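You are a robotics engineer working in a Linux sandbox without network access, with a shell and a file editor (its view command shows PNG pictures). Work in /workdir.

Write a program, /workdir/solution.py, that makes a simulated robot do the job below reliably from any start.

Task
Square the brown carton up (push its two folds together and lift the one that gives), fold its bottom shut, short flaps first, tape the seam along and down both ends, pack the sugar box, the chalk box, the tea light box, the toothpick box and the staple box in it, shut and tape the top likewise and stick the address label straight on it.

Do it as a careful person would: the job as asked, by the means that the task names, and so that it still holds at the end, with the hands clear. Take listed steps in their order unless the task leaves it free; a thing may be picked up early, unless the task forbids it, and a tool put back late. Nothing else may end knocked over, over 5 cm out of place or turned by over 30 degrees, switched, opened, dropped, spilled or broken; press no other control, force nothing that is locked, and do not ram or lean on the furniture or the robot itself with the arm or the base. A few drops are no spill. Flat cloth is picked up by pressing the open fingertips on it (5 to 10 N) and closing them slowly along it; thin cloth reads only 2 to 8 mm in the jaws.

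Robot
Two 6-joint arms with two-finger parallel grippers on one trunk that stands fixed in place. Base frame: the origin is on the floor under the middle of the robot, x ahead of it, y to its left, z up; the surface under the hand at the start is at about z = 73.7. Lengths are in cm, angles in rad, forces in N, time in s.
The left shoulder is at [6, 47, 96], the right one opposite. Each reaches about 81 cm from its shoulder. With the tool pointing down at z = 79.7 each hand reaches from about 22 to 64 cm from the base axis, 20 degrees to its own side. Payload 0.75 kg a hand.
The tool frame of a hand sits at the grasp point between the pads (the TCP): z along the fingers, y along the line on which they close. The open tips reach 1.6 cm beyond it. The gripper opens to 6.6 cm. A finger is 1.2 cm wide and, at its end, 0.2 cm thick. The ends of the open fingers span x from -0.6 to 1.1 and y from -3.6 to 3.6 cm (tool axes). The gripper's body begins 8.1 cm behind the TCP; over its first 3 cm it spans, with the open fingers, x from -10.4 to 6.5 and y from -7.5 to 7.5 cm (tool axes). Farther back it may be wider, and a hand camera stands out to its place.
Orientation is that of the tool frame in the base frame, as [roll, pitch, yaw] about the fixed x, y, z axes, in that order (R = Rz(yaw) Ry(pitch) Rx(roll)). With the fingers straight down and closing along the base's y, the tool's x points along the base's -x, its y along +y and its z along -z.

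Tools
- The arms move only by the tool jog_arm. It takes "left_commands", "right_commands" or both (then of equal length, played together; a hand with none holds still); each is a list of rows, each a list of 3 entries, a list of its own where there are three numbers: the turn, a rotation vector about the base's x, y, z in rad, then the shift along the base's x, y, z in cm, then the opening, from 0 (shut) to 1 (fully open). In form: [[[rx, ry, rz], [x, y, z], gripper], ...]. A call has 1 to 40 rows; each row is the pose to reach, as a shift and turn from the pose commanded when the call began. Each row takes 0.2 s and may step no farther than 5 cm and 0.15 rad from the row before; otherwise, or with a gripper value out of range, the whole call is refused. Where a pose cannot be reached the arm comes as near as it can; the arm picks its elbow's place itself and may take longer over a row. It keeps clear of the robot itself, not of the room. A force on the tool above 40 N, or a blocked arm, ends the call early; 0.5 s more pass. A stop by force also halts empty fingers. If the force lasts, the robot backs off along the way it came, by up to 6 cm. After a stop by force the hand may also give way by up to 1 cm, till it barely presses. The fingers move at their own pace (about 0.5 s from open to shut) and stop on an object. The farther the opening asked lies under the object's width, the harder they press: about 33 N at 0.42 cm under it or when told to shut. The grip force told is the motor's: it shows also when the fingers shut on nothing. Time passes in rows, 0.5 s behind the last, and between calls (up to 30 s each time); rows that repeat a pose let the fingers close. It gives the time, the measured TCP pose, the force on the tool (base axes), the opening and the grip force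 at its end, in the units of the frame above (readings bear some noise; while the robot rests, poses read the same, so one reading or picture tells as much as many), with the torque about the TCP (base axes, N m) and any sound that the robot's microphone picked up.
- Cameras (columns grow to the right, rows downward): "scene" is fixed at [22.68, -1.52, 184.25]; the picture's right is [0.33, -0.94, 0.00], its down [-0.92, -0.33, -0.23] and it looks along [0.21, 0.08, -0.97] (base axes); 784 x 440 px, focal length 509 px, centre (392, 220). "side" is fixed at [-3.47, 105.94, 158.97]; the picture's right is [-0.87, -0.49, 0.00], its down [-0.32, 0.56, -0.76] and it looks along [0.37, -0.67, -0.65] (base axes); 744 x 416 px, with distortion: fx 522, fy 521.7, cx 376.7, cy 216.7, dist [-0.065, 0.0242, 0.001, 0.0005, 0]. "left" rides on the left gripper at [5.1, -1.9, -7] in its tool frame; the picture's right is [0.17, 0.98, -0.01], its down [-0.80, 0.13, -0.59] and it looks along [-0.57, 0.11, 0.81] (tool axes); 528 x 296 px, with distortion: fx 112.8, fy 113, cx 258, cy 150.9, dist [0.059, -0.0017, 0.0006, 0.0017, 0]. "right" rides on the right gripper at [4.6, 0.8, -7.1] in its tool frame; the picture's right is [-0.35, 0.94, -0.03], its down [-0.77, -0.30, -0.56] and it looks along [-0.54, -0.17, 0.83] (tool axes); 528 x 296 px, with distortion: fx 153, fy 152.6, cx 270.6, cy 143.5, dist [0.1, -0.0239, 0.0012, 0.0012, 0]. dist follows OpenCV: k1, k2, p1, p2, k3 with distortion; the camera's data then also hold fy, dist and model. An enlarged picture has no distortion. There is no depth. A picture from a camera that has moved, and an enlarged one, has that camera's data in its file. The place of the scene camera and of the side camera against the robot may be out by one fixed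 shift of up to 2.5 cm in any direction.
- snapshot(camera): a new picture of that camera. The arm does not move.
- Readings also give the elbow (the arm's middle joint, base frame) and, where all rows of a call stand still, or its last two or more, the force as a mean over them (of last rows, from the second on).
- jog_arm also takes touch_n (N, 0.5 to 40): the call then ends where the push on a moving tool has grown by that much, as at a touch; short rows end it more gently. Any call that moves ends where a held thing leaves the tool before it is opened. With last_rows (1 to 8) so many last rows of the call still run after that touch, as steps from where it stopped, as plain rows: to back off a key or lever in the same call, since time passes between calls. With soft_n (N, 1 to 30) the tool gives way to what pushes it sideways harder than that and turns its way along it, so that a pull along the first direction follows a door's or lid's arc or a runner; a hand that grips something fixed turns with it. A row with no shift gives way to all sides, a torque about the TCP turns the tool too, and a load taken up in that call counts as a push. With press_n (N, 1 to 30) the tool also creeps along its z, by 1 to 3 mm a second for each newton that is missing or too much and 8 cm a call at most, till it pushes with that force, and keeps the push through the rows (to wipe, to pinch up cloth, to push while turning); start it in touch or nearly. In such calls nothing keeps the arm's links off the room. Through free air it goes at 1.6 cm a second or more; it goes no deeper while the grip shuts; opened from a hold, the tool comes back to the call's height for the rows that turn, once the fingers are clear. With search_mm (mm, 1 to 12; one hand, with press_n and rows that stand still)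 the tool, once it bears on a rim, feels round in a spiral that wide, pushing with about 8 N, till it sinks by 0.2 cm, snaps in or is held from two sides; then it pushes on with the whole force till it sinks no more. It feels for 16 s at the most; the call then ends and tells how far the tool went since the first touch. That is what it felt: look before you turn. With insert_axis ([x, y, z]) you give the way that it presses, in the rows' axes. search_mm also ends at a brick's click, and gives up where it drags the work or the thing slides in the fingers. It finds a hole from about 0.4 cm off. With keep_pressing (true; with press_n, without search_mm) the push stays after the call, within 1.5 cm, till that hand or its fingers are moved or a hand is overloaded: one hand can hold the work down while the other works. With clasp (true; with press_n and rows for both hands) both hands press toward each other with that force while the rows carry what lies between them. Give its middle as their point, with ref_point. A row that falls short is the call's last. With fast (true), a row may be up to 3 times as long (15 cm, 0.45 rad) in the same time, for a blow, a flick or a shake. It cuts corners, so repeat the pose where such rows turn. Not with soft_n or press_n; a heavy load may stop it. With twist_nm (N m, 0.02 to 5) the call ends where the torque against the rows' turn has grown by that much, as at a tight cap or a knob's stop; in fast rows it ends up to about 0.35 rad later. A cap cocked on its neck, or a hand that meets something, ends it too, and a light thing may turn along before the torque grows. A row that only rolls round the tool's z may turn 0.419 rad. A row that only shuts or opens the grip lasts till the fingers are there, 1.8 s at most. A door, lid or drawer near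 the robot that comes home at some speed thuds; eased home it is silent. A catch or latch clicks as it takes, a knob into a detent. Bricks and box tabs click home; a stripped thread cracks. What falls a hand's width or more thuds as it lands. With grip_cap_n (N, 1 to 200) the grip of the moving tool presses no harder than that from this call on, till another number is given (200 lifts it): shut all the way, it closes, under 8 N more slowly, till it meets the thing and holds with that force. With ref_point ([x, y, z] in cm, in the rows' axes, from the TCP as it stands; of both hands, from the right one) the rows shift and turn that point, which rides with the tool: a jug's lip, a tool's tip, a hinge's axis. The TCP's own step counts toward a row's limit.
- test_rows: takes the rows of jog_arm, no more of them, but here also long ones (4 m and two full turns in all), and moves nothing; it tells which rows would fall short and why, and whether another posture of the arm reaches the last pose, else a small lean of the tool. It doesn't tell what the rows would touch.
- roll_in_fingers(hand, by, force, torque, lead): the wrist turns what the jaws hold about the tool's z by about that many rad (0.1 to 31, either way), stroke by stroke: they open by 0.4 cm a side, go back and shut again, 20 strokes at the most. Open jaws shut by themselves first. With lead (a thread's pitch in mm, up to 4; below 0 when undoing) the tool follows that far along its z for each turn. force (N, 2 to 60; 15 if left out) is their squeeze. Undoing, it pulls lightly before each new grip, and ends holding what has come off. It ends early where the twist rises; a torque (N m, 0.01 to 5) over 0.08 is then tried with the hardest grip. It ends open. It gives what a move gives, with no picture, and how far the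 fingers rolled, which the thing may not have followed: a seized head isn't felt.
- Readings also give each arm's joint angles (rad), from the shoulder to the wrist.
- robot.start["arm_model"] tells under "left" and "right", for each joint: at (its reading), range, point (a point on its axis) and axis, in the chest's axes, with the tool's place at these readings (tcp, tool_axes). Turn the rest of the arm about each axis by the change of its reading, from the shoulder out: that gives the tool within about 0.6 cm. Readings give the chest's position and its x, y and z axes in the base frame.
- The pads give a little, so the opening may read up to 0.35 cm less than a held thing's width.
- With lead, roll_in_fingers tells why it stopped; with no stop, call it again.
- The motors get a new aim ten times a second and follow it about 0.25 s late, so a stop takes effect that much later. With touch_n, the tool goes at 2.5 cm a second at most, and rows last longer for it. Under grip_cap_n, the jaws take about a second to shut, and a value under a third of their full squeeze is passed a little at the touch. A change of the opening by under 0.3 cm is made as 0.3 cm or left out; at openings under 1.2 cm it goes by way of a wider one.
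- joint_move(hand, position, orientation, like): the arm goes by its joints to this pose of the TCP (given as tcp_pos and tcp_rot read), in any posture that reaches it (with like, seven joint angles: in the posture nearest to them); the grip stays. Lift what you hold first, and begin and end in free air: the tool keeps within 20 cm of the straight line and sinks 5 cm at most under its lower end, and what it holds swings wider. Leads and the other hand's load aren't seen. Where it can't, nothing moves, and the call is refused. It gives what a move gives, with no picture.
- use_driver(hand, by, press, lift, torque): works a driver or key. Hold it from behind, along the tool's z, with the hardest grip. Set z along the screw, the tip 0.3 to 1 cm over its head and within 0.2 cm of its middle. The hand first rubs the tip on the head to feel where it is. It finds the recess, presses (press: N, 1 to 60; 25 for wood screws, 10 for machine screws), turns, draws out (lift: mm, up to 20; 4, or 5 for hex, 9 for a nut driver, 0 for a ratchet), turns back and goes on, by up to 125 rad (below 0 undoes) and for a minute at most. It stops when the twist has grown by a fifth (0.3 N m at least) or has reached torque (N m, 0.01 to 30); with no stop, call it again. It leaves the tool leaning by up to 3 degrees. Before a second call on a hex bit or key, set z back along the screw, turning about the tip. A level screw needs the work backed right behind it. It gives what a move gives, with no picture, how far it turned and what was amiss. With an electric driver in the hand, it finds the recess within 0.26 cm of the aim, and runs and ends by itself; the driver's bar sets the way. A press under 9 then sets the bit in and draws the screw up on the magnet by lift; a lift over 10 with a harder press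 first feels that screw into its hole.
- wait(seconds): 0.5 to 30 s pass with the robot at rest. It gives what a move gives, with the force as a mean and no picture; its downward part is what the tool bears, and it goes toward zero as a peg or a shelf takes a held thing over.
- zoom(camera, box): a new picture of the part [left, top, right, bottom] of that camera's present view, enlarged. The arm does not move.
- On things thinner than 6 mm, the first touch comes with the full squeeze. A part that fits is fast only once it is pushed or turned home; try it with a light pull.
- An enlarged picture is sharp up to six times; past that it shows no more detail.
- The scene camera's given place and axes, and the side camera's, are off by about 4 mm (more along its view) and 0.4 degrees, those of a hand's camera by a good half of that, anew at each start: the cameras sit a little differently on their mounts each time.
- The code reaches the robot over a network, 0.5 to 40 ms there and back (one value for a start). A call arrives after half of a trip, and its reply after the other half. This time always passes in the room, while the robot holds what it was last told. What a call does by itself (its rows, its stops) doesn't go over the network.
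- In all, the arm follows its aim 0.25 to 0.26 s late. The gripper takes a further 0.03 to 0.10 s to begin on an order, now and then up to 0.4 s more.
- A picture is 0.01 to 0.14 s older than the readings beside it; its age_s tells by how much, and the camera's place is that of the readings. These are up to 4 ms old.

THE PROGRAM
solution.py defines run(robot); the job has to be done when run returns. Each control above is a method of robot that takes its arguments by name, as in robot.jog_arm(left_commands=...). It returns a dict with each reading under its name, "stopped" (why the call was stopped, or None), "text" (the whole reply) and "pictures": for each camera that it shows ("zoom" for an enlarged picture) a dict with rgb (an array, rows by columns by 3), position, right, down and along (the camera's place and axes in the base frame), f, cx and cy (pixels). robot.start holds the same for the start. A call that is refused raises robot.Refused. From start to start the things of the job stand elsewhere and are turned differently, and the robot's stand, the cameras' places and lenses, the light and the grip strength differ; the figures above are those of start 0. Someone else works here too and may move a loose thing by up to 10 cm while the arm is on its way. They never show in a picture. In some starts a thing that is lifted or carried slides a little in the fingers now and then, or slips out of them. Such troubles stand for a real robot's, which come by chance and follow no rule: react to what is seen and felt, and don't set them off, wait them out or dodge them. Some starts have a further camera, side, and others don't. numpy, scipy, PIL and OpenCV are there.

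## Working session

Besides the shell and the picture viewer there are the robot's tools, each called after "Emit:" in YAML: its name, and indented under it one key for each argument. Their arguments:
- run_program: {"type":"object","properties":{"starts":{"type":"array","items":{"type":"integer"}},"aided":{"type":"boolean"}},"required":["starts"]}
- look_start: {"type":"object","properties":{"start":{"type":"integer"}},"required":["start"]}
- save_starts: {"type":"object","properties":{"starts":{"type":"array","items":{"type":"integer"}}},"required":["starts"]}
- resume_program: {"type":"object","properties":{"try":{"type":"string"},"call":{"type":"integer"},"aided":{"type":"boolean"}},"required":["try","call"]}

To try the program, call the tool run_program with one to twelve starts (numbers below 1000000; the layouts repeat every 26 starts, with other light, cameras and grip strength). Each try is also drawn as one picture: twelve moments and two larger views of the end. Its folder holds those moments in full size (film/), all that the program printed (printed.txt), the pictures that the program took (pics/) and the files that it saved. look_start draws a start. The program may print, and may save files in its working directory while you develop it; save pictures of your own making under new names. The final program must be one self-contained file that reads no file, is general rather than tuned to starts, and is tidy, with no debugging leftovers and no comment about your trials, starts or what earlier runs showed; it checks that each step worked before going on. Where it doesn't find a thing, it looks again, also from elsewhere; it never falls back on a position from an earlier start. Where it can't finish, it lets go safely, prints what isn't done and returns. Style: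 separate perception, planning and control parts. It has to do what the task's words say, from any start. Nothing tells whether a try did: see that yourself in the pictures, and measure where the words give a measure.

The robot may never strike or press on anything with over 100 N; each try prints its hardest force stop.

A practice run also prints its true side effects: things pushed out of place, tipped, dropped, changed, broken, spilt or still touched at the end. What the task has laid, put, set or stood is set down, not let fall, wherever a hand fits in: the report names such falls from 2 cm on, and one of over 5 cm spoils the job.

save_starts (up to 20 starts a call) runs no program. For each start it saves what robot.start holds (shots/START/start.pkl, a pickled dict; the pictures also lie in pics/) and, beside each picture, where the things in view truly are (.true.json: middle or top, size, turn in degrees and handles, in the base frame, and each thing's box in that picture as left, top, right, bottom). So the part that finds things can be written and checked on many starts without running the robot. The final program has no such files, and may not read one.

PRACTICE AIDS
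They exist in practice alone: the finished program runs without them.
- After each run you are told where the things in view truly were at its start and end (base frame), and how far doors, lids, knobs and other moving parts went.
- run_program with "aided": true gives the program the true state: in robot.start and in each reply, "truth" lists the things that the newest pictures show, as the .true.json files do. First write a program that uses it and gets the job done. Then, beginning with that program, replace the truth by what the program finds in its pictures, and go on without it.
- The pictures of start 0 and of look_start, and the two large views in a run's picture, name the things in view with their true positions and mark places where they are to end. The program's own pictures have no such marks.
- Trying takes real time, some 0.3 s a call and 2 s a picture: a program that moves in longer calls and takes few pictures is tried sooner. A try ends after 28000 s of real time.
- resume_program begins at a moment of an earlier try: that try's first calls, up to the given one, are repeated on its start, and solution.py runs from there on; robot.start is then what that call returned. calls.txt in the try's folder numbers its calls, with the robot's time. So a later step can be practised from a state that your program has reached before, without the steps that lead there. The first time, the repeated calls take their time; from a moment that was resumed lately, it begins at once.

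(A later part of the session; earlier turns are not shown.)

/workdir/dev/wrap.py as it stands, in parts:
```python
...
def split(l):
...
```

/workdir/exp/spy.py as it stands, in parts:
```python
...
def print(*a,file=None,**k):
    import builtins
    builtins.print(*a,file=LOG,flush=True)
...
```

```bash
cd /workdir && cat exp/spy.py; echo ------; cat exp/m2.py; echo -----; grep -n "def tape_contrast" -A22 src/20_sight.py; grep -n "def heard" -B2 -A10 src/40_arms.py; cat src/58_job_run.py; cat src/50_job.py
```

```text
import pickle, os, glob, traceback, sys, time
from PIL import Image
np.set_printoptions(precision=1, suppress=True, linewidth=160)
LOG=open('log.txt','a'); FAKE=os.getcwd()=='/tmp/dry'
def log(*a): print(*(('%.1f'%x if isinstance(x,float) else x) for x in a),file=LOG,flush=True)
class Spy:
    def __init__(s,robot):
        s.r,s.start,s.Refused,s.n,s.truth,s.k=robot,robot.start,robot.Refused,0,{},0; s.note(robot.start); s.job=None
    def note(s,r):
        s.fresh={t['name']:t for t in r.get('truth',[])}; last=s.__dict__.setdefault('last',{}); A=s.job.arms if s.__dict__.get('job') else None
        for n in (*BOXES,'red tape gun','brown carton','label feeder'):
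            if n in s.fresh and A and 'left_tcp_pos' in r:
                p=np.array(s.fresh[n]['centre']); d=min(np.linalg.norm(p-r[h+'_tcp_pos']) for h in HANDS); far=d>(5 if n in BOXES else 20)
                rel=apply(inv(pose(r['left_tcp_pos'],Rotation.from_euler('xyz',r['left_tcp_rot']).as_matrix())),p); held=n in BOXES and d<4 and r['left_finger_force']>5 and r['left_opening']>2
                if n in last:
                    q,f,rl,hl=last[n]
                    if far and f and np.linalg.norm(p-q)>1.5 and (n not in BOXES or n in s.job.work.boxes) and not any(x.name=='set_box_aside' and 'blend' in (x.line or '') for x in traceback.extract_stack()): log('MOVED#%d'%s.n,n,q,p)
                    if held and hl and np.linalg.norm(rel-rl)>1.8: log('SLID#%d'%s.n,n,rel-rl)
                last[n]=(p,far,rel,held)
        s.truth.update(s.fresh)
    def __getattr__(s,name):
        def call(**k):
            r=getattr(s.r,name)(**k); s.n+=1; s.note(r)
            if name in('jog_arm','joint_move','wait') and s.job:
                A=s.job.arms; A.reading=r; o=['#%d'%s.n]
                for h in HANDS:
                    if h+'_commands' in k: o+=[h[0],A.tip(h),'e',A.tip(h)-apply(A.aim[h],TIP),'F',np.round(r[h+'_force']).astype(int),'o',r[h+'_opening']]
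                log(*o,*(['R',s.job.roller()] if s.__dict__.get('gunlog') and 'right_commands' in k else []),s.state())
                ex=[l for l in r['text'].split('\n') if not l.startswith(('clock','left_','right_','chest','left joints','right joints','stops so far','stopped in'))]
                if ex or r['stopped']: log('  !%d'%s.n,(r['stopped'] or '')[:90],*ex,*([np.round(A.joints(h)-A.zero[h],2).tolist() for h in HANDS] if 'out of' in r['text'] else []))
            return r
        return call
    def state(s):
        c=s.fresh.get('brown carton')
        a={''.join(w[0] for w in n.split()[2:4]):t['now'] for n,t in s.fresh.items() if 'now' in t}
        t=s.fresh.get('address label')
        if t and c and t['centre'][2]>c['centre'][2]+4 and np.linalg.norm(np.subtract(t['centre'],c['centre']))<20: return '| L%s %d t%d C%s %d'%(np.array(t['centre']),t['yaw'],t['tilt'],np.array(c['centre']),c['yaw']+90)
        return '| '+' '.join('%s%.0f'%kv for kv in sorted(a.items()) if abs(kv[1])>1.5 and kv[0] not in('bw','rw'))+(' C%s %d %d'%(np.array(c['centre']),c['yaw'],c['tilt']) if c else '')
def keep(v,name,solids=()):
    SPY.k+=1; im=np.ascontiguousarray((255*(v.rgb/255)**.75).astype('u1'))
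    for s in solids: cv2.polylines(im,[cv2.convexHull(np.round(v.project(s)*16).astype(np.int32))],True,(0,255,0),1,cv2.LINE_AA,4)
    Image.fromarray(im).save('v%04d_%s.png'%(SPY.n,name))
_View=View.__init__
def _v(s,picture,correction=pose(),grey=None,fingers=()):
    _View(s,picture,correction,grey,fingers)
    if SPY.job is not None and not(grey is not None and picture is _v.__dict__.get('pic')):
        _v.pic=picture; SPY.view=s; pickle.dump((picture,correction.copy(),grey,dict(SPY.truth),dict(SPY.fresh),{k:v for k,v in SPY.job.arms.reading.items() if k!='pictures'},SPY.job.arms.solids(),both(SPY.job.arms.pose)),open('p%04d.pkl'%SPY.n,'wb'))
View.__init__=_v
_fc=fit_carton
def fit_carton(view,guess,shape,spread=()):
    r=_fc(view,guess,shape,spread); keep(view,'carton',moved(r[0],shape(*r[1])) if r else moved(guess,shape(*[0]*len(spread))))
    if r:
        c=SPY.fresh.get('brown carton'); D=inv(guess)@r[0]; e=''
        if c and SPY.job.carton is not None: E=inv(r[0])@place(*c['centre'],c['yaw']+90); e='err %.1f %.1f %.0f'%(E[0,3]-7.7*np.sign(E[0,3]),E[1,3],wrap(heading(E[:3,0]),180))
        if apart(guess,r[0])>3.5 or c and SPY.job.carton is not None and abs(r[0][2,3]-SPY.job.work.table)>3 and np.hypot(abs(E[0,3])-7.7,E[1,3])>1.4: log('  fit#%d'%SPY.n,D[:2,3],'%.0f'%heading(D[:3,0]),np.round(r[1]).astype(int),e,SPY.state().split(' C')[0])
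    else: log('  fit#%d None'%SPY.n,SPY.state())
    return r
def side(name,p,size=45):
    if 'side' not in SPY.cams: return
    C=SPY.cams['side']; d=np.asarray(p)-C['position']; z=d@C['along']; u,v=C['cx']+C['f']*d@C['right']/z,C['cy']+C['f']*d@C['down']/z; h=C['f']*size/z/2
    im=SPY.zoom(camera='side',box=[int(max(0,u-h)),int(max(0,v-h)),int(min(744,u+h)),int(min(416,v+h))])['pictures']['zoom']['rgb']; m=(im.shape[1]-520)//2
    Image.fromarray((255*(im[:,m:m+520]/255)**.7).astype('u1')).save('v%04d_%s.png'%(SPY.n,name))
def ck(name):
    j=SPY.job; strip=lambda o:{k:v for k,v in o.__dict__.items() if k not in('robot','arms','sight','r','job','start','Refused','view','overview','work')}
    a=strip(j.arms); a['reading']={k:v for k,v in a['reading'].items() if k!='pictures'}
    pickle.dump((strip(j),a,strip(j.sight),strip(SPY),j.work.__dict__),open('ck_%d.pkl'%SPY.n,'wb')); log('CK',name,SPY.n,'t=%d'%j.arms.reading['clock'])
def begin(robot,at=None):
    global SPY
    SPY=Spy(robot)
    if at is None:
        SPY.cams={k:{a:b for a,b in v.items() if a!='rgb'} for k,v in robot.start['pictures'].items()}; SPY.t0=dict(SPY.truth); SPY.job=Job(SPY); return SPY.job
    j,a,s=Job.__new__(Job),Arms.__new__(Arms),Sight.__new__(Sight)
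    j.work=Workplace()
    for o,d in zip((j,a,s,SPY,j.work),pickle.load(open(glob.glob('/workdir/runs/%s*/ck_%d.pkl'%at)[0],'rb'))): o.__dict__.update(d)
    j.robot=a.robot=s.robot=SPY; s.arms=a; j.overview=None; j.__dict__.setdefault('failed_slides',0); s.__dict__.setdefault('hand_greys',both(lambda _:[])); j.arms,j.sight,SPY.job=a,s,j; return j
def run(robot):
    try: main(robot)
    except Exception: log('FAIL',[(f.name,f.lineno) for f in traceback.extract_tb(sys.exc_info()[2])][2:9],traceback.format_exc().strip().split("\n")[-1])
def handpic(h,name,box=None):
    im=SPY.zoom(camera=h,box=box or SPY.job.sight.frames[h])['pictures']['zoom']['rgb']; Image.fromarray((255*(im/255)**.7).astype('u1')).save('v%04d_%s.png'%(SPY.n,name))
def true_gun():
    t=SPY.fresh.get('red tape gun'); j=SPY.job
    if t is None or 'handles' not in t: return None
    R0=(j.arms.pose('right')@inv(j.gun_hold))[:3,:3]
    def res(x):
        R=Rotation.from_rotvec(x[:3]).as_matrix()@R0; p=x[3:]; h=np.hypot(R[0,0],R[1,0])
        return np.r_[p-t['handles'][0],p+R@[9.35,1.75,0]-t['centre'],wrap(heading(R[:,0])-t['yaw'])*0.1*h*(h>0.4),0.1*(np.degrees(np.arccos(R[2,2]))-t['tilt']),0.7*(np.abs(R[2])@[30.7,12.5,5.8]-np.diff(t['foot_top_z'])),x[:3]*0.05]
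    x=optimize.least_squares(res,np.r_[0,0,0,t['handles'][0]]).x
    return pose(x[3:],Rotation.from_rotvec(x[:3]).as_matrix()@R0)
def holdtext(H): return '%s rel%.0f tw%.0f ca%.0f'%(H[:3,3],np.degrees(np.arctan2(-H[2,2],H[0,2])),np.degrees(H[0,1]),np.degrees(H[2,1]))
def gunlog():
    G=true_gun(); j=SPY.job; c=SPY.fresh.get('brown carton')
    if G is None: return 'no gun'
    K=j.carton
    if c: K=min((place(*c['centre'],c['yaw']+90)@pose(7.7*X)@place(0,0,0,a) for a in(0,180)),key=lambda T:abs(wrap(heading(T[:3,0])-45))) if j.foot>7 else K
    Q=inv(K)@G
    return 'G%s R%s ln%.0f'%(holdtext(inv(G)@j.arms.pose('right')),apply(Q,ROLLER),np.degrees(np.arctan2(-Q[1,0],-Q[2,0])))
_fh=fit_held_gun
def fit_held_gun(view,tool,hold):
    r=_fh(view,tool,hold); keep(view,'gun',moved(tool@inv(hold if r is None else r),[GUN_HANDLE,GUN_ROLL,GUN_ROLLER])); G=true_gun()
    if r is None or G is not None and (np.linalg.norm(apply(G,ROLLER)-apply(tool@inv(r),ROLLER))>1.1 or apart(r,TAPING_HOLD)>1.3): log('  held#%d'%SPY.n,None if r is None else holdtext(r).split(' tw')[0],gunlog().split(' R')[0])
    return r
def lab(name,size=30):
    j=SPY.job; side(name,j.arms.tip('right'),size); t=SPY.fresh.get('address label')
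    if t is None: j.sight.look(j.work.carton); t=SPY.fresh.get('address label')
    if t: log(name,'#%d'%SPY.n,'tool',apply(inv(j.arms.pose('right')),t['centre']),'C',apply(inv(j.carton),t['centre']),'yaw %.0f tilt %d'%(wrap(t['yaw']-heading(j.carton[:3,0])),t['tilt']),t['foot_top_z'],t['size'],'o',j.arms.opening('right'))
    else: log(name,'unseen')

_pf=Job.push_folds
def _pf2(s,st,steps):
    w=_pf(s,st,steps)
    if steps[-1][0]<50: log('w',w)
    return w
Job.push_folds=_pf2

def print(*a,file=None,**k):
    import builtins
    builtins.print(*a,file=LOG,flush=True)
_st,_ro=Job.stick,Job.roll
def _ro2(s,*a,**k):
    r=_ro(s,*a,**k); SPY.__dict__.setdefault('rips',[]).append(('-r' if k.get('speed')!=2.5 else '_R')[r]); return r
def _st2(s,*a):
    SPY.rips=[]
    try: return _st(s,*a)
    finally: log(''.join(SPY.rips))
Job.stick,Job.roll=_st2,_ro2

_sc=Job.see_carton
def _sc2(s,f):
    r=_sc(s,f); who=traceback.extract_stack()[-2].name
    if who.startswith('fold') and (r[1]<45 and r[3]<45 or abs(r[1]-25)<20 or 'long' in who and min(r[::2])<40): log(np.round(r).astype(int),' '.join(x for x in SPY.state().split(' C')[0].split()[1:] if x[1]=='bt'[s.foot<7]))
    return r
Job.see_carton=_sc2

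def legs():
    j=SPY.job; j.see_carton(SHUT); K=j.carton; ims=[]
    for h in HANDS:
        s=SIDE[h]; c=apply(K,[0,s*10.9,0]); j.arms.gap[h]=FULL_OPENING
        Ts=[pose(c-9*R[:,2],R@rot(Y,22)) for R in (tool_axes(K[:3,:3]@rot(Z,a)@[0,-s*cos(e),-sin(e)],b*Z) for e in(40,52) for a in(0,20,-20,40,-40) for b in(1,-1))]
        T=next((T for T in Ts if handy(h,T) and clearance([T],6.6,j.work.solids())>1.5),None)
        if T is None: continue
        j.travel(**{h:[T]}); j.arms.call('wait',seconds=.5); v=j.sight.from_hand(h); j.park()
        P=np.array([[x,s*10.9,z] for z in np.arange(7,-7,-.08) for x in np.arange(-5,5,.08)]); uv=v.project(apply(K,P)).reshape(175,125,2).astype('f4')
        im=cv2.remap((255*(v.rgb/255)**.6).astype('u1'),uv[...,0],uv[...,1],1); im[np.round(np.arange(1.75,13)/.08).astype(int),:6]=255; ims.append(im)
    Image.fromarray(np.hstack(ims)).save('v%04d_legs.png'%SPY.n)
_tc,_bs,_al,_fl=tape_contrast,box_showing,align,fit_label
def tape_contrast(*a):
    r=_tc(*a)
    if r<0.11: log('LOW tape %.2f #%d'%(r,SPY.n))
    return r
def box_showing(v,n,b):
    r=_bs(v,n,b)
    if r<0.25: log('LOW show %s %.2f #%d'%(n,r,SPY.n))
    return r
def align(s,spread,*a):
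    r=_al(s,spread,*a); lim=58*len(s) if len(s)>1 else 70 if spread[0]==3 else 28
    if lim==28: SPY.__dict__.setdefault('ag',[]).append(r[1])
    elif r[1]<lim: log('LOW agreed %d/%d #%d'%(r[1],lim,SPY.n))
    return r
_fc3,_fs=fit_carton,flaps_showing
def fit_carton(*a):
    SPY.ag=[]; r=_fc3(*a)
    if SPY.ag and max(SPY.ag)<20: log('LOW agreed %d #%d'%(max(SPY.ag),SPY.n))
    return r
def flaps_showing(*a):
    r=_fs(*a)
    if r<.9: log('LOW flaps %.2f #%d'%(r,SPY.n))
    return r
def fit_label(v,g):
    r=_fl(v,g); s=0 if r is None else v.share(v.colour['white'],[apply(r,LABEL)])
    if s<0.55: log('LOW label %.2f #%d'%(s,SPY.n))
    return r
_rfb,_tb=Job.reach_for_box,Job.take_box
def _rfb2(self,name,limits):
    SPY.reaches+=1
    if SPY.reaches>1: log('LOW relook',name,'#%d'%SPY.n)
    return _rfb(self,name,limits)
def _tb2(self,name,**k):
    SPY.reaches=0; return _tb(self,name,**k)
Job.reach_for_box,Job.take_box=_rfb2,_tb2
------
def steps(j,start=0):
    for n,f in list(STEPS.items())[start:]: f(j); ck(f.__name__)
    t=SPY.truth.get('address label'); keep(j.look_over_table(),'end')
    if t: log('label',apply(inv(j.carton),t['centre']),wrap(t['yaw']-SPY.truth['brown carton']['yaw'],90),t['foot_top_z'])
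def main(robot): steps(begin(robot)); legs()
-----
362:def tape_contrast(view, carton):
363-    """By how much the seam is deeper in colour than the flaps beside it, or shinier, where that is least."""
364-    def lead(grades, y):
365-        strips = [apply(carton, block(span, (y - 2, y + 2), (LID, LID))) for span in (1.2, (-6.5, -4), (4, 6.5))]
366-        return view.share(grades, strips[:1]) - view.share(grades, strips[1:])
367-
368-    return min(max(lead(view.depth, y), lead(np.log(view.light + 0.01), y)) for y in (-7, 0, 7))
369-
370-
371-def box_showing(view, name, box):
372-    """How much of the place where a box's top should be shows anything but brown card."""
373-    top = box_corners(name)[1::2] * [0.8, 0.8, 1]
374-    return view.share(np.maximum(1 - view.colour["brown"], view.colour["amber"]), [apply(box, top)])
375-
376-
377-def largest_patch(mask):
378-    parts = ndimage.label(cv2.morphologyEx(mask.astype(np.uint8), cv2.MORPH_OPEN, np.ones((7, 7))))[0]
379-    return parts == np.bincount(parts[parts > 0], minlength=2)[1:].argmax() + 1
380-
381-
382-def find_table(view, table, things):
383-    """The cells of the plan that lie on the table top, parts of which the things on it may cut off."""
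384-    lit = (view.plan(view.colour["table"] * (view.light > 0.75), table) > 0.5) & (PLAN[..., 0] > 18)
87-        return apply(self.pose(hand), self.contact[hand]) - apply(self.aim[hand], self.contact[hand])
88-
89:    def heard(self):
90-        return "".join(line for line in self.reading["text"].splitlines() if line.startswith("heard"))
91-
92-    def camera_correction(self, hand):
93-        return self.pose(hand) @ self.mount[hand] @ inv(self.as_read(hand))
94-
95-    def solids(self):
96-        return [apply(self.base[hand], solid) for hand in HANDS
97-                for solid in arm_solids(hand, self.joints(hand), self.opening(hand))]
98-
99-    def commands(self, hand, path, pushes):

    # The steps of the job, in their order

    def calibrate(self):
        """Learns where the hands truly are, and where the scene camera is, from views of the flat carton."""
        arms = self.arms
        self.survey()
        for hand in HANDS:
            found = first((found for found in map(self.measure_arm, [hand] * 3) if found),
                          f"the {hand} arm could not be measured")
            arms.zero[hand], arms.base[hand], arms.mount[hand] = found
            arms.aim[hand] = arms.pose(hand)
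        middle = pose(np.mean([SHOULDER[hand] - apply(arms.base[hand], SHOULDER[hand]) for hand in HANDS], axis=0))
        self.sight.correction, self.work.table = middle, self.work.table + middle[2, 3]
        for hand in HANDS:
            arms.base[hand], arms.aim[hand] = middle @ arms.base[hand], middle @ arms.aim[hand]
        self.survey()
        self.gun_home = self.work.gun

    def square_up(self):
        def attempt(angles):
            self.open_carton(self.persist(lambda: self.start_opening(next(heights), next(angles)), self.survey, 8))
            self.overbend()

        heights = cycle(((0.24, 0.8), (0.38, 0.9), (0.3, 0.68)))
< truncated lines 250-280 >
...           if hold is None:
                level = self.persist(self.peel_label)
            elif (seen := self.lay_label(hold)) is not None:
                break
            hold = self.show_label(level)
        check(seen is not None, "the label did not stay on the carton")
        check(abs(wrap(heading(seen[:3, 0]) - heading(self.carton[:3, 1]))) < 5, "the label does not lie straight")

    def return_gun(self):
        """Brings the gun back to where it was at the start, unless it lies there."""
        for _ in range(5):
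            if travel_time(self.locate_gun() @ GUN_MIDDLE, self.gun_home @ GUN_MIDDLE, 2.5, 12) < 1:
                return
            self.persist(lambda: self.slide_gun([self.gun_home]) or self.free_gun() or self.move_gun(), self.locate_gun)
        raise Halt("the tape gun is not back in its place")

    def tidy_up(self):
        if distance(apply(self.gun_home, lattice(GUN_BLOCKS, 2.5)), self.work.carton) < 4:
            aside = pose(6 * Y) @ self.carton
            self.persist(lambda: self.slide_carton(aside, SHUT), lambda: self.see_carton(SHUT))
        self.return_gun()


STEPS = {"find the things": Job.calibrate, "square the carton up": Job.square_up, "fold the bottom shut": Job.shut_bottom,
         "tape the bottom": Job.tape_bottom, "pack the boxes": Job.fill, "fold the top shut": Job.shut_top,
         "tape the top": Job.tape_top, "stick the label on": Job.stick_label, "put the tape gun back": Job.tidy_up}


def run(robot):
    job, undone = Job(robot), list(STEPS)
    try:
        while undone:
            STEPS[undone[0]](job)
            undone.pop(0)
        print("The carton is packed, taped and labelled.")
    except Halt as failure:
        job.let_go()
        if job.gun_home is not None:
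            with suppress(Halt):
                job.return_gun()
                undone.pop()
        print(f"Stopped: {failure}. Not done: {', '.join(undone) or 'nothing'}.")


CARRYING_TRIES = 7  # for steps in which a thing may slip out of the fingers


def check(condition, failure):
    if not condition:
        raise Halt(failure)


class Job:
    """The steps of the job."""

    def __init__(self, robot):
        self.arms, self.work = Arms(robot), Workplace()
        self.sight, self.overview = Sight(robot, self.arms), None
        self.flat = self.tube = self.carton = self.bench = self.gun_home = self.gun_hold = self.gun_seat = self.taken_at = None
        self.foot, self.far_flap, self.failed_slides, self.handled = LONG_HINGE + FLAP, 0, 0, set()

    # Moving about, and recovering from a failed step

    def travel(self, load=(), tries=3, **paths):
        """Brings the hands through free air to the beginnings of their paths."""
        arms, blocks = self.arms, self.work.solids()
        for hand in set(HANDS) - set(paths):
            blocks = blocks + moved(arms.base[hand], arm_solids(hand, arms.joints(hand), arms.opening(hand)))
        for hand in paths:
            if arms.adrift[hand]:
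                arms.restart(hand)
        routes = {hand: route(hand, arms.solve(hand, arms.aim[hand], arms.joints(hand)), [arms.own_pose(hand, T) for T in path],
                              arms.gap[hand], moved(inv(arms.base[hand]), blocks), load) for hand, path in paths.items()}
        try:
            arms.follow(**routes)
        except FellShort:
            check(tries > 1, "an arm could not get to its place")
            self.travel(load, tries - 1, **paths)

    def park(self, *hands):
        away = {hand: [parked(hand)] for hand in hands or HANDS if apart(self.arms.aim[hand], parked(hand)) > 4}
        if away:
            self.travel(**away)

    def let_go(self):
        """Eases off, sets down what the hands carry and takes them out of the way."""
        arms = self.arms
        with suppress(Halt):
            arms.move(**both(arms.pose), push=both(lambda _: 0 * Z))
        for hand in HANDS:
            with suppress(Halt):
                self.withdraw(hand)
        with suppress(Halt):
            self.park()

    def withdraw(self, hand):
        arms, work = self.arms, self.work
        gun = hand == "right" and self.gun_hold is not None and self.holds_gun()
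        box = hand == "left" and arms.gap[hand] + 3 < arms.opening(hand)
        if not gun and not box:
            arms.burden[hand], arms.contact[hand] = (0.0, TIP), TIP
            if arms.opening(hand) > 0.08:  # shut on nothing, the fingers stay so: in opening, one could slip under something
                arms.go(hand, gap=min(arms.opening(hand) + 2, FULL_OPENING), hold=2)
        if apart(arms.aim[hand], parked(hand)) > 4:
            with suppress(Halt):
                arms.go(hand, way_out(hand, arms.aim[hand], 5.0, work.solids()), speed=6)
            arms.draw_in(hand)
        if gun:
            self.park("left")
            self.put_gun(bench_room(work))
        elif box:
            self.travel(left=[raised(self.taken_at, 4.5), self.taken_at], load=[block(5, 2.6, 3)])
            self.set_box_down(self.taken_at)

    def persist(self, step, look=None, tries=3):
        """Does a step. Where it fails, lets go, looks how things stand and begins it anew."""
        for _ in range(tries - 1):
            try:
                return step()
            except Halt as failure:
                print(f"Trying again: {failure}.")
                self.let_go()
                if look:
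                    look()
        return step()

    # Finding the things

    def look_over_table(self):
        self.park()
        self.overview = self.sight.overview()
        return self.overview

    def views(self):
        yield self.overview
        yield self.look_over_table()
        for hand, y in product(HANDS, (45, 15)):
            self.travel(**{hand: [pose([38, SIDE[hand] * y, 104], DOWN)]})
            view = self.sight.from_hand(hand)
            self.park()
            yield view

    def seek(self, name, find):
        """Finds a thing in the latest overview, else in a new one, else from the hands."""
        return first((T for T in map(find, self.views()) if T is not None), f"the {name} is nowhere to be seen")

    def spot_box(self, name, view):
        work = self.work
        covered = view.plan(view.paint(work.solids("table", "platform", "sign", *BOXES)), work.table + BOXES[name][0][2])
        return find_box(view, name, work.table, work.top > covered, name in self.handled)

    def seek_boxes(self, names):
        self.work.boxes = {name: self.seek(name, partial(self.spot_box, name)) for name in names}

    def locate_gun(self):
        self.look_over_table()
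        self.work.gun = self.seek("tape gun", lambda view: find_gun(view, self.work.table))
        return self.work.gun

    def survey(self):
        """Finds all things while the carton lies flat."""
        work = self.work
        self.look_over_table()
        self.flat = self.seek("carton", lambda view: find_flat_carton(view, *((74, 3) if work.table is None else (work.table,))))
        work.table, work.carton = self.flat[2, 3], [apply(self.flat, FLAT_CARTON)]
        work.gun = self.seek("tape gun", lambda view: find_gun(view, work.table))
        work.label = self.seek("label", lambda view: find_label(view, work.table))
        work.feeder = moved(work.label, [FEEDER, LABEL_END])
        work.top = find_table(self.overview, work.table, work.solids("table", "platform", "sign", *BOXES))
        self.seek_boxes(BOXES)
        others = self.overview.paint([apply(T, box_corners(name) * 1.2) for name, T in work.boxes.items()] + work.feeder)
        work.sign = find_sign(self.overview, work.table, work.top > self.overview.plan(others, work.table))

    def flat_unmoved(self):
        now = fit_flat_carton(self.sight.look(self.work.carton), self.flat, 0.001)
        if now is not None and apart(now, self.flat) < 0.4:
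            return True
        self.survey()
        return False

    def measure_arm(self, hand):
        looks, before = [], self.flat
        for T in viewpoints(hand, before[:3, 3], self.work.solids()):
            self.travel(**{hand: [T]})
            self.arms.call("wait", seconds=0.5)
            looks.append((self.arms.joints(hand), self.sight.from_hand(hand).hide([apply(self.work.gun, GUN_ROLL)], 2)))
        self.park()
        return fit_arm(hand, looks, before) if self.flat_unmoved() else None

    def find_carton(self, guess, shape, spread=()):
        """Looks at the opened carton, which should be near the guess and have this shape. None if it isn't so."""
        for margin in (7, 18):
            view = self.sight.look(moved(guess, shape(*[0] * len(spread))), margin)
            found = fit_carton(view, guess, shape, spread)
            if found and apart(found[0], guess) < margin - 2:
                self.work.carton = moved(found[0], shape(*found[1]))
                return found
        return None

    def see_gape(self):
        """Finds the carton that has been opened at its folds, and returns the angle by which it stands open."""
        self.work.carton = [apply(self.flat, block(12.7, 17.8, (0, 16)))]
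        self.park()
        found = fit_gaping_carton(self.sight.look(self.work.carton, 9), self.flat)
        check(found, "the carton does not lie where it was opened")
        self.flat, angle = found
        return angle

    def see_tube(self, guess, bottom_open=True):
        """Finds the carton that lies on a long wall, and checks that it is square."""
        def tube(shear):
            return moved(raised(lying(pose()), HALF_WIDTH * (cos(shear) - 1)), carton_panels(lower=bottom_open, shear=shear))

        self.work.carton = moved(guess, tube(0))
        self.park()
        found = self.find_carton(guess, tube, [10])
        check(found and abs(found[1][0]) < 20, "the carton does not lie square")
        self.tube = found[0]

    def expect_carton(self, carton, flaps):
        self.carton, self.work.carton = carton, moved(carton, carton_panels(flaps, self.foot > LID + 1))

    def see_carton(self, flaps):
        """Finds the upright carton, whose upper flaps should stand at about these angles, and returns their angles."""
        found = self.find_carton(self.carton, lambda shear, *more: carton_panels(np.add(flaps, more), self.foot > LID + 1, shear),
                                 [4] + [25] * 4)
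        check(found, "the carton does not stand as it should")
        self.carton = found[0]
        return np.add(flaps, found[1][1:])

    # Handling the boxes

    def reach_for_box(self, name, limits):
        """Brings the open left fingers down round a box. Returns the tool's pose, and that in the box's frame."""
        arms, work = self.arms, self.work
        arms.gap["left"], hovering = FULL_OPENING, None
        for _ in range(4):
            grasp, hold = first(box_grasps(work, name, **limits), f"the {name} cannot be gripped where it lies now")
            if hovering is not None and travel_time(grasp, hovering, 1.5, 17) < 1:
                break
            self.travel(left=[backed(grasp, 6), grasp])
            arms.settle("left")
            hovering, view = grasp, self.sight.from_hand("left")
            sightings = (self.spot_box(name, view), fit_box(view, name, work.boxes[name]))
            work.boxes[name] = first((box for box in sightings if box is not None), f"the {name} is not where it was seen")
        for path in ([backed(grasp, 4), backed(grasp, 0.9)], grasp):
            check(arms.descend("left", path, 6), f"the fingers came down on something at the {name}")
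        return grasp, hold

    def take_box(self, name, **limits):
        """Grips a box with the left hand and lifts it. Returns the tool's pose in the box's frame."""
        arms, boxes = self.arms, self.work.boxes
        grasp, hold = self.reach_for_box(name, limits)
        seen = fit_box(self.sight.from_hand("left"), name, boxes[name])
        if seen is None or apart(seen, boxes[name]) > 1.5:
            arms.go("left", backed(grasp, 6), speed=8)
            grasp, hold = self.reach_for_box(name, limits)
        arms.go("left", gap=0, hold=4, grip_cap_n=14)
        self.taken_at = grasp
        self.handled.add(name)
        self.check_box(name)
        arms.go("left", raised(grasp, 4.5), speed=8)
        self.check_box(name)
        return hold

    def check_box(self, name):
        check(min(abs(self.arms.opening("left") + 0.1 - across) for across in BOXES[name][0][1:]) < 0.45,
              f"the {name} is not between the fingers")

    def set_box_down(self, tool):
        self.arms.go("left", raised(tool, 0.1), speed=6)
        self.arms.go("left", gap=FULL_OPENING, hold=2)
        self.arms.go("left", backed(tool, 6), grip_cap_n=200)

    def draw_box(self, name):
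        """Draws a box that cannot be gripped where it lies into better reach."""
        arms, rake = self.arms, raking(self.work, name)
        path, arms.gap["left"] = (rake, 3.0) if rake else (dragging(self.work, name), 0.0)
        self.travel(left=path)
        arms.settle("left")
        if not rake:
            arms.go("left", path[1], speed=5)
            arms.go("left", push=-6 * Z)
            arms.bear("left", 7, 1.2)
            arms.go("left", arms.aim["left"] @ inv(path[1]) @ path[2], speed=3)
        arms.go("left", path[1:] if rake else path[3:], push=0 * Z, speed=6)
        self.look_over_table()
        self.seek_boxes(self.work.boxes)

    def set_box_aside(self, name, room):
        """Takes a box and sets it down on a free spot or, if it is out of reach, draws it nearer."""
        work = self.work
        holds = {pitch: hold for pitch in BOX_PITCHES for _, hold in islice(box_grasps(work, name, (pitch,)), 1)}
        if not holds:
            self.draw_box(name)
            return
        crowded = f"there is no free place for the {name}"
        pitch = first((pitch for pitch, hold in holds.items() if free_spot(work, name, hold, room) is not None), crowded)
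        hold = self.take_box(name, pitches=sorted(BOX_PITCHES, key=lambda other: abs(other - pitch - 1))[:3])
        spot = free_spot(work, name, hold, room)
        check(spot is not None, crowded)
        self.travel(left=[raised(spot @ hold, 4.5), spot @ hold], load=[apply(inv(hold), box_corners(name))])
        self.check_box(name)
        self.set_box_down(spot @ hold)
        work.boxes[name] = spot

    def lay_flat(self, name, hold):
        """Sets down the held box, which stood on a long side, and tips it over."""
        arms, path = self.arms, tipping(self.work, name, hold)
        self.travel(left=[raised(path[0], 4.5), *path], load=[block(5, 2.6, 3)])
        arms.go("left", raised(path[0], 0.1), speed=6)
        arms.go("left", gap=FULL_OPENING, hold=2)
        arms.go("left", path[1], speed=6)
        arms.go("left", gap=0, hold=4)
        arms.go("left", path[2:4], speed=4, turn=20)
        arms.go("left", gap=BOXES[name][0][2] + 1.5, hold=2)
        arms.go("left", path[4:], speed=4, grip_cap_n=200)
```

```bash
cd /workdir && ls runs | tail -60; ls runs/163_start1089
```

```text
149_start1049
149_start1050
150_start1046
151_start1034
152_start1051
152_start1052
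152_start1053
152_start1054
152_start1055
152_start1056
152_start1057
152_start1058
152_start1059
152_start1060
152_start1061
152_start1062
153_start1061
154_start1061
155_start1061
156_start1061
157_start1061
158_start1061
159_start1061
160_start1052
160_start1055
160_start1063
160_start1064
160_start1065
160_start1066
160_start1067
160_start1068
160_start1069
160_start1070
160_start1071
160_start1072
161_start1055
162_start1073
162_start1074
162_start1075
162_start1076
162_start1077
162_start1078
162_start1079
162_start1080
162_start1081
162_start1082
162_start1083
162_start1084
163_start1085
163_start1086
163_start1087
163_start1088
163_start1089
163_start1090
163_start1091
163_start1092
163_start1093
163_start1094
163_start1095
163_start1096
calls.txt
film
film.png
pics
printed.txt
solution.py
```

```bash
cd /workdir && cat > /tmp/pat.py <<'E'
import glob,re,sys
for d in sorted(glob.glob('runs/1[4-6]*_start*/log.txt')):
    out=[]
    for l in open(d):
        l=l.strip()
        if re.fullmatch(r'[-rR_]+',l): out.append(l)
        elif 'snap' in l and l.startswith('!'): out.append('<S'+l.split()[0][1:]+'>')
        elif l.startswith('CK tape'): out.append('|')
        elif l.startswith('Trying again') and ('tape' in l or 'arm fell' in l): out.append('[T]')
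    if any(o!='|' for o in out) and int(d[5:8])>=int(sys.argv[1]): print(d[5:18].replace('_start',' '),' '.join(out))
E
python3 /tmp/pat.py 148
```

```text
148 1029 r-RR r-RRR r-RRR r-RR <S263> | -rRR r-RRR r-RRR r-RR <S635> |
148 1030 r-RR -rRRR r-RRR r-RR <S253> | -rRR -rRRR -rRRR -rRR <S619> |
148 1031 -rRR -r_RR -rRRR r-R_ <S241> | r-RR -rRRR -rRRR r-RR <S616> |
148 1032 r-RR ----RRR -----RRR r-RR <S288> | -r_R -rRRR r-RRR r-RR <S727> |
148 1033 r-RR -rRRR -rRRR r-RR <S268> |
148 1034 r-_R <S214> --rRRR r-RRR r-R_ <S259> |
148 1035 r-_R r-RRR ------RRR r-R_ <S319> | r-_R -rRRR -rRRR r-R_ <S683> |
148 1036 rRR rRRR ---RRR r-R_ <S267> | r-RR r-RRR r-RRR r-RR <S671> |
148 1037 r-RR --rRRR -rRRR r-RR <S296> | rr_R --rRRR -rRRR r-RR <S656> |
148 1038 r-RR <S216> -rRRR -----RRR rR_ <S263> | r-_R --rRRR [T] <S611> -r_R -rRRR -rRRR r-R_ <S723> |
148 1039 r-RR r-RRR r-RRR -r_R <S279> | r-R_ -rRRR -rRRR r-RR <S627> |
148 1040 r-RR -rRRR -rRRR r-RR <S261> | -r_R -r-RRR -rRRR -rRR <S631> |
149 1033 r-RR --rRRR r-RRR r-RR <S277> | rrRR -rRRR -rRRR r-RR <S642> |
149 1034 ------_____ [T]
149 1041 r-_R <S239> -rRRR -----RRR -_R <S285> | r-_R -rRRR r-RRR r-RR <S694> |
149 1042 r-RR --_RR ---RRR r-RR <S282> | r-_R rRRR rRRR r-RR <S666> |
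149 1043 r-RR -rRRR -rRRR r-RR <S293> | r-R_ -rRRR r-RRR r-RR <S707> |
149 1044 r-_R -r-RRR -----RRR r-_R <S270> | rrRR -rRRR -rRRR r-R_ <S647> |
149 1045 -r_R <S213> -rRRR -----RRR r-RR <S262> | r-_R -rRRR r-RRR r-R_ <S622> |
149 1046 r-RR r-RRR r-RRR r-RR <S265> | r-_R -rRRR -rRRR r-RR <S604> |
149 1047 r-R_ -rRRR r-RRR r--RR <S291> | r-R_ <S595> -rRRR -rRRR -rRR <S640> |
149 1048 r-RR r-RRR r-RRR r-RR <S250> | r-RR -rRRR r-RRR r-R_ <S667> |
149 1049 r-_R rRRR ----RRR r-RR <S279> | -r_R -rRRR r-RRR -rRR <S664> |
149 1050 r-RR rRRR rRRR r-RR <S272> | r-R_ -rRRR -rRRR r-RR <S679> |
151 1034 r-RR r-RRR -----RRR r-RR <S360> |
152 1051 rrRR r-RRR r-RRR r-R_ <S277> | r-_R -rRRR --rRRR r-RR <S680> |
152 1052 rrRR -rRRR r-RRR r-RR <S252> | r-_R -r-RRR ------RRR r-RR <S593>
152 1053 r-_R -rRRR r-RRR r-R_ <S276> | r-_R r-RRR -rRRR r-_R <S660> |
152 1054 r-_R r-RRR r-RRR r-RR <S268> | --r_R r-RRR r-RRR r-RR <S655> |
152 1056 r-RR ----_RR -----RRR r-RR <S271> | r-RR r-RRR ----RRR r-R_ <S779> |
152 1057 [T] r-RR r-RRR r-RRR r-RR <S287> | r-RR r-RRR -----RRR -rRR <S701> |
152 1058 r-_R -rRRR r-RRR r-RR <S279> | r-_R -rRRR -rRRR -rRR <S635> |
152 1059 r-_R -r-RRR -rRRR r-_R <S278> | r-_R --rRRR -r-RRR r-RR <S650> |
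152 1060 r-RR --_RR ---RRR r-RR <S259> | r-R_ -rRRR ---RRR r-RR <S589> |
152 1062 r-_R -r-RRR -rRRR r-RR <S262> | r-RR --rRRR -rRRR r-RR <S685> |
160 1052 r-RR -rRRR r-RRR -r_R <S254> | r-RR --rRRR -----RRR -r_R <S598> |
160 1055 [T] [T]
160 1063 r-RR rRRR -----RRR r-RR <S285> | r-RR --rRRR ----RRR r-RR <S649> |
160 1064 r-RR <S252> -rRRR -rRRR r-RR <S299> | --r_R -rRRR ---RRR r-RR <S704> |
160 1065 r-RR -rRRR r-RRR r-RR <S274> | r-R_ <S574> -rRRR r-RRR r-RR <S614> |
160 1066 r-RR ------_RR -----RRR r-RR <S254> | r-RR r-RRR ----RRR r-RR <S597> |
160 1067 r-RR r-RRR -----RRR rrRR <S271> | -rRR -rRRR ----RRR r-RR <S628> |
160 1068 r-RR rRRR -----RRR r-RR <S282> | r-RR rRRR ----RRR r-RR <S636> |
160 1069 r-RR -rRRR r-RRR r-_R <S296> | -rR_ -rRRR -rRRR -rRR <S689> |
160 1070 r-_R --rRRR -rRRR r-RR <S270> | r-RR --rRRR -r-RRR r-RR <S661> |
160 1071 -rR_ <S204> r-RRR r-RRR -rR_ <S250> | rR_ -rRRR ----RRR r-RR <S616> |
160 1072 -rRR -r-RRR ----RRR r-_R <S285> | r-____R --rRRR -rRRR r-RR <S702> |
161 1055 r-_R -rRRR r-RRR r-RR <S321> | r-RR r-RRR r-RRR r-R_ <S701> |
162 1073 r-_R r-RRR r-RRR r-RR <S273> | r-_R r-RRR -rRRR -rR_ <S698> |
162 1074 -r_R r-RRR r-RRR r-RR <S282> | r-__R r-RRR -----RRR r-RR <S755> |
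162 1075 r-_R <S247> -rRRR -rRRR r-R_ <S292> | -r_R -rRRR -rRRR r-R_ <S697> |
162 1077 r-R_ -r-RRR -rRRR r-RR <S257> | r-R_ -rRRR -rRRR r-RR <S606> |
162 1079 r-_R -rRRR -rRRR r-RR <S288> | r-_R -rRRR -rRRR -rRR <S704> |
162 1080 r-_R ----RRR ----RRR r-RR <S278> | r-_R r-RRR r-RRR r-RR <S681> |
162 1081 r-RR -rRRR r-RRR r-RR <S333> | r-_R r-RRR r-RRR r-RR <S753> |
162 1082 r-_R -rRRR -----RRR r-RR <S259> | rrRR r-RRR ----RRR r-R_ <S674> |
162 1083 r-RR r-RRR -----RRR r-RR <S259> | rrRR --rRRR -----RRR r-RR <S655> |
162 1084 <S277> r-RR r-RRR r-RRR rr_R <S323> | r-_R -rRRR r-RRR r-RR <S697> |
```

```bash
cd /workdir && grep -n -A32 "^#560 " runs/160_start1065/log.txt | cut -c1-200; head -5 runs/163_start1089/calls.txt; cat runs/163_start1089/printed.txt
```

```text
454:#560 l [32.2  2.7 84.7] e [-0.4 -0.1 -0.1] F [ 0  2 12] o 6.6 | bb90 bt90 ft90 lb90 lt90 lw91 C[44.   4.4 79. ] -40 90
455-#561 r [ 64.1 -20.5  90. ] e [-0.3 -0.1 -0.5] F [-3 -2 -2] o 2.2 | bb90 bt90 ft90 lb90 lt90 lw91 C[44.   4.4 79. ] -40 90
456-#564 r [ 64.1 -19.8  87.9] e [-0.2 -0.  -0.3] F [ 1  0 -2] o 2.2 | bb90 bt90 ft90 lb90 lt90 lw91 C[44.   4.4 79. ] -40 90
457-#565 r [ 63.1 -18.5  87.3] e [-0.6  0.7 -0.5] F [ 3 -2 -2] o 2.2 | bb90 bt90 ft90 lb90 lt90 lw91 C[43.9  4.4 79. ] -40 90
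458-  !565  heard: rip
459-#566 r [ 62.8 -18.7  86.9] e [-0.2  0.  -0.9] F [ 7 -2 -6] o 2.2 | bb90 bt90 ft90 lb90 lt90 lw91 C[43.9  4.4 79. ] -40 90
460-#567 r [ 62.7 -18.8  87.7] e [-0.4  0.2 -0.5] F [  8   0 -11] o 2.2 | bb90 bt90 ft90 lb90 lt90 lw91 C[43.9  4.4 79. ] -40 90
461-  !567  heard: rip
462-#568 r [ 62.8 -19.1  87.9] e [-0.4  0.2 -0.6] F [  9  -1 -11] o 2.4 | bb90 bt90 ft90 lb90 lt90 lw91 C[43.9  4.4 79. ] -40 90
463-r-R_
464-#569 r [ 64.  -20.2  87.6] e [-0.1 -0.2 -0.4] F [-4 -3  0] o 2.4 | bb90 bt90 ft90 lb90 lt90 lw91 C[43.9  4.4 79. ] -40 90
465-#570 r [ 45.9  -5.4 105.7] e [ 0.1 -0.1 -0.6] F [ 5  4 -8] o 2.2 | bb90 bt90 ft90 lb90 lt90 lw91 C[43.9  4.4 79. ] -40 90
466-#572 r [ 45.9  -5.5 105.3] e [ 0.  -0.1 -0.6] F [ 4  4 -8] o 2.2 | bb90 bt90 ft90 lb90 lt90 lw91 C[43.9  4.4 79. ] -40 90
467-#573 r [ 45.8  -5.5 105. ] e [-0.  -0.1 -0.8] F [ 3  2 -2] o 2.2 | bb90 bt90 ft90 lb90 lt90 lw91 C[43.9  4.4 79. ] -40 90
468-#574 r [ 45.8  -5.6 105. ] e [-0.  -0.2 -0. ] F [-2 -1  5] o 2.2 | bb90 bt90 ft90 lb90 lt90 lw91 C[43.9  4.4 79. ] -40 90
469-  !574  heard: snap, rip
470-#575 r [ 44.3  -4.1 105. ] e [ 0.5 -0.4  0.3] F [4 2 5] o 2.2 | bb90 bt90 ft90 lb90 lt90 lw91 C[43.9  4.4 79. ] -40 90
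471-  !575  heard: rip
472-#576 r [ 42.1  -2.3 105. ] e [ 0.3 -0.4  0.2] F [2 1 3] o 2.2 | bb90 bt90 ft90 lb90 lt90 lw91 C[43.9  4.4 79. ] -40 90
473-  !576  heard: rip
474-#577 r [ 40.1  -0.8 105. ] e [ 0.4 -0.5  0.2] F [ 0 -3  6] o 2.2 | bb90 bt90 ft90 lb90 lt90 lw91 C[43.9  4.5 79. ] -40 90
475-  !577  heard: rip
476--rRRR
477-#578 r [ 40.4  -0.8 106.5] e [-0.  -0.  -0.4] F [ 0  1 -9] o 2.2 | bb90 bt90 ft90 lb90 lt90 lw91 C[43.9  4.4 79. ] -40 90
478-#579 l [32.5  2.7 86.7] e [-0.1 -0.1  0. ] F [ 0 -1 -3] o 6.6 | bt90 ft90 lb90 lt90 lw91 rt90 C[43.9  4.5 79. ] -40 90
479-#580 l [26.6  7.9 97.1] e [ 0.1 -0.  -0. ] F [ 2 -5 -1] o 6.6 | bt90 ft90 lb90 lt90 lw91 rt90 C[43.9  4.5 79. ] -40 90
480-#581 l [23.9 10.6 94.6] e [ 0.  -0.   0.2] F [-1  4 -1] o 6.6 | bt90 ft90 lb90 lt90 lw91 rt90 C[43.9  4.5 79. ] -40 90
481-#582 l [27.   8.1 92.5] e [0.1 0.  0.1] F [-2  4  1] o 6.6 | bt90 ft90 lb90 lt90 lw91 rt90 C[43.9  4.5 79. ] -40 90
482-#583 l [29.2  6.1 80.5] e [-0.  -0.   0.1] F [-1  4  1] o 6.6 | bb90 bt90 ft90 lb90 lt90 lw91 C[43.9  4.5 79. ] -40 90
483-#584 l [41.7 -4.2 80.6] e [0.3 0.  0.2] F [-6  8  1] o 6.6 r [ 52.7 -11.2 106.5] e [ 0.  -0.1 -0.4] F [-4 -3 -2] o 2.2 | bt90 fb90 ft90 lb90 lt90 lw91 C[55.8 -5.7 79. ] -39 90
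484-#585 l [40.4 -3.2 80.5] e [0.1 0.  0.1] F [ 4 -7 -3] o 6.6 | bt90 fb90 ft90 lb90 lt90 lw91 C[55.8 -5.7 79. ] -39 90
485-#586 l [39.4 -2.3 92.5] e [ 0.3 -0.1  0.1] F [ 0 -1 -2] o 0.0 | bt90 ft90 lb90 lt90 lw91 rt90 C[55.8 -5.7 79. ] -39 90
486-#588 l [49.5 -2.9 85.3] e [0.3 0.2 0.1] F [0 1 2] o 0.0 | bt90 fb90 ft90 lb90 lt90 lw91 rt90 C[55.8 -5.7 79. ] -39 90
1 0.8 s joint_move
2 1.5 s joint_move
3 7.9 s jog_arm
4 7.9 s zoom
5 7.9 s zoom
The carton is packed, taped and labelled.
```

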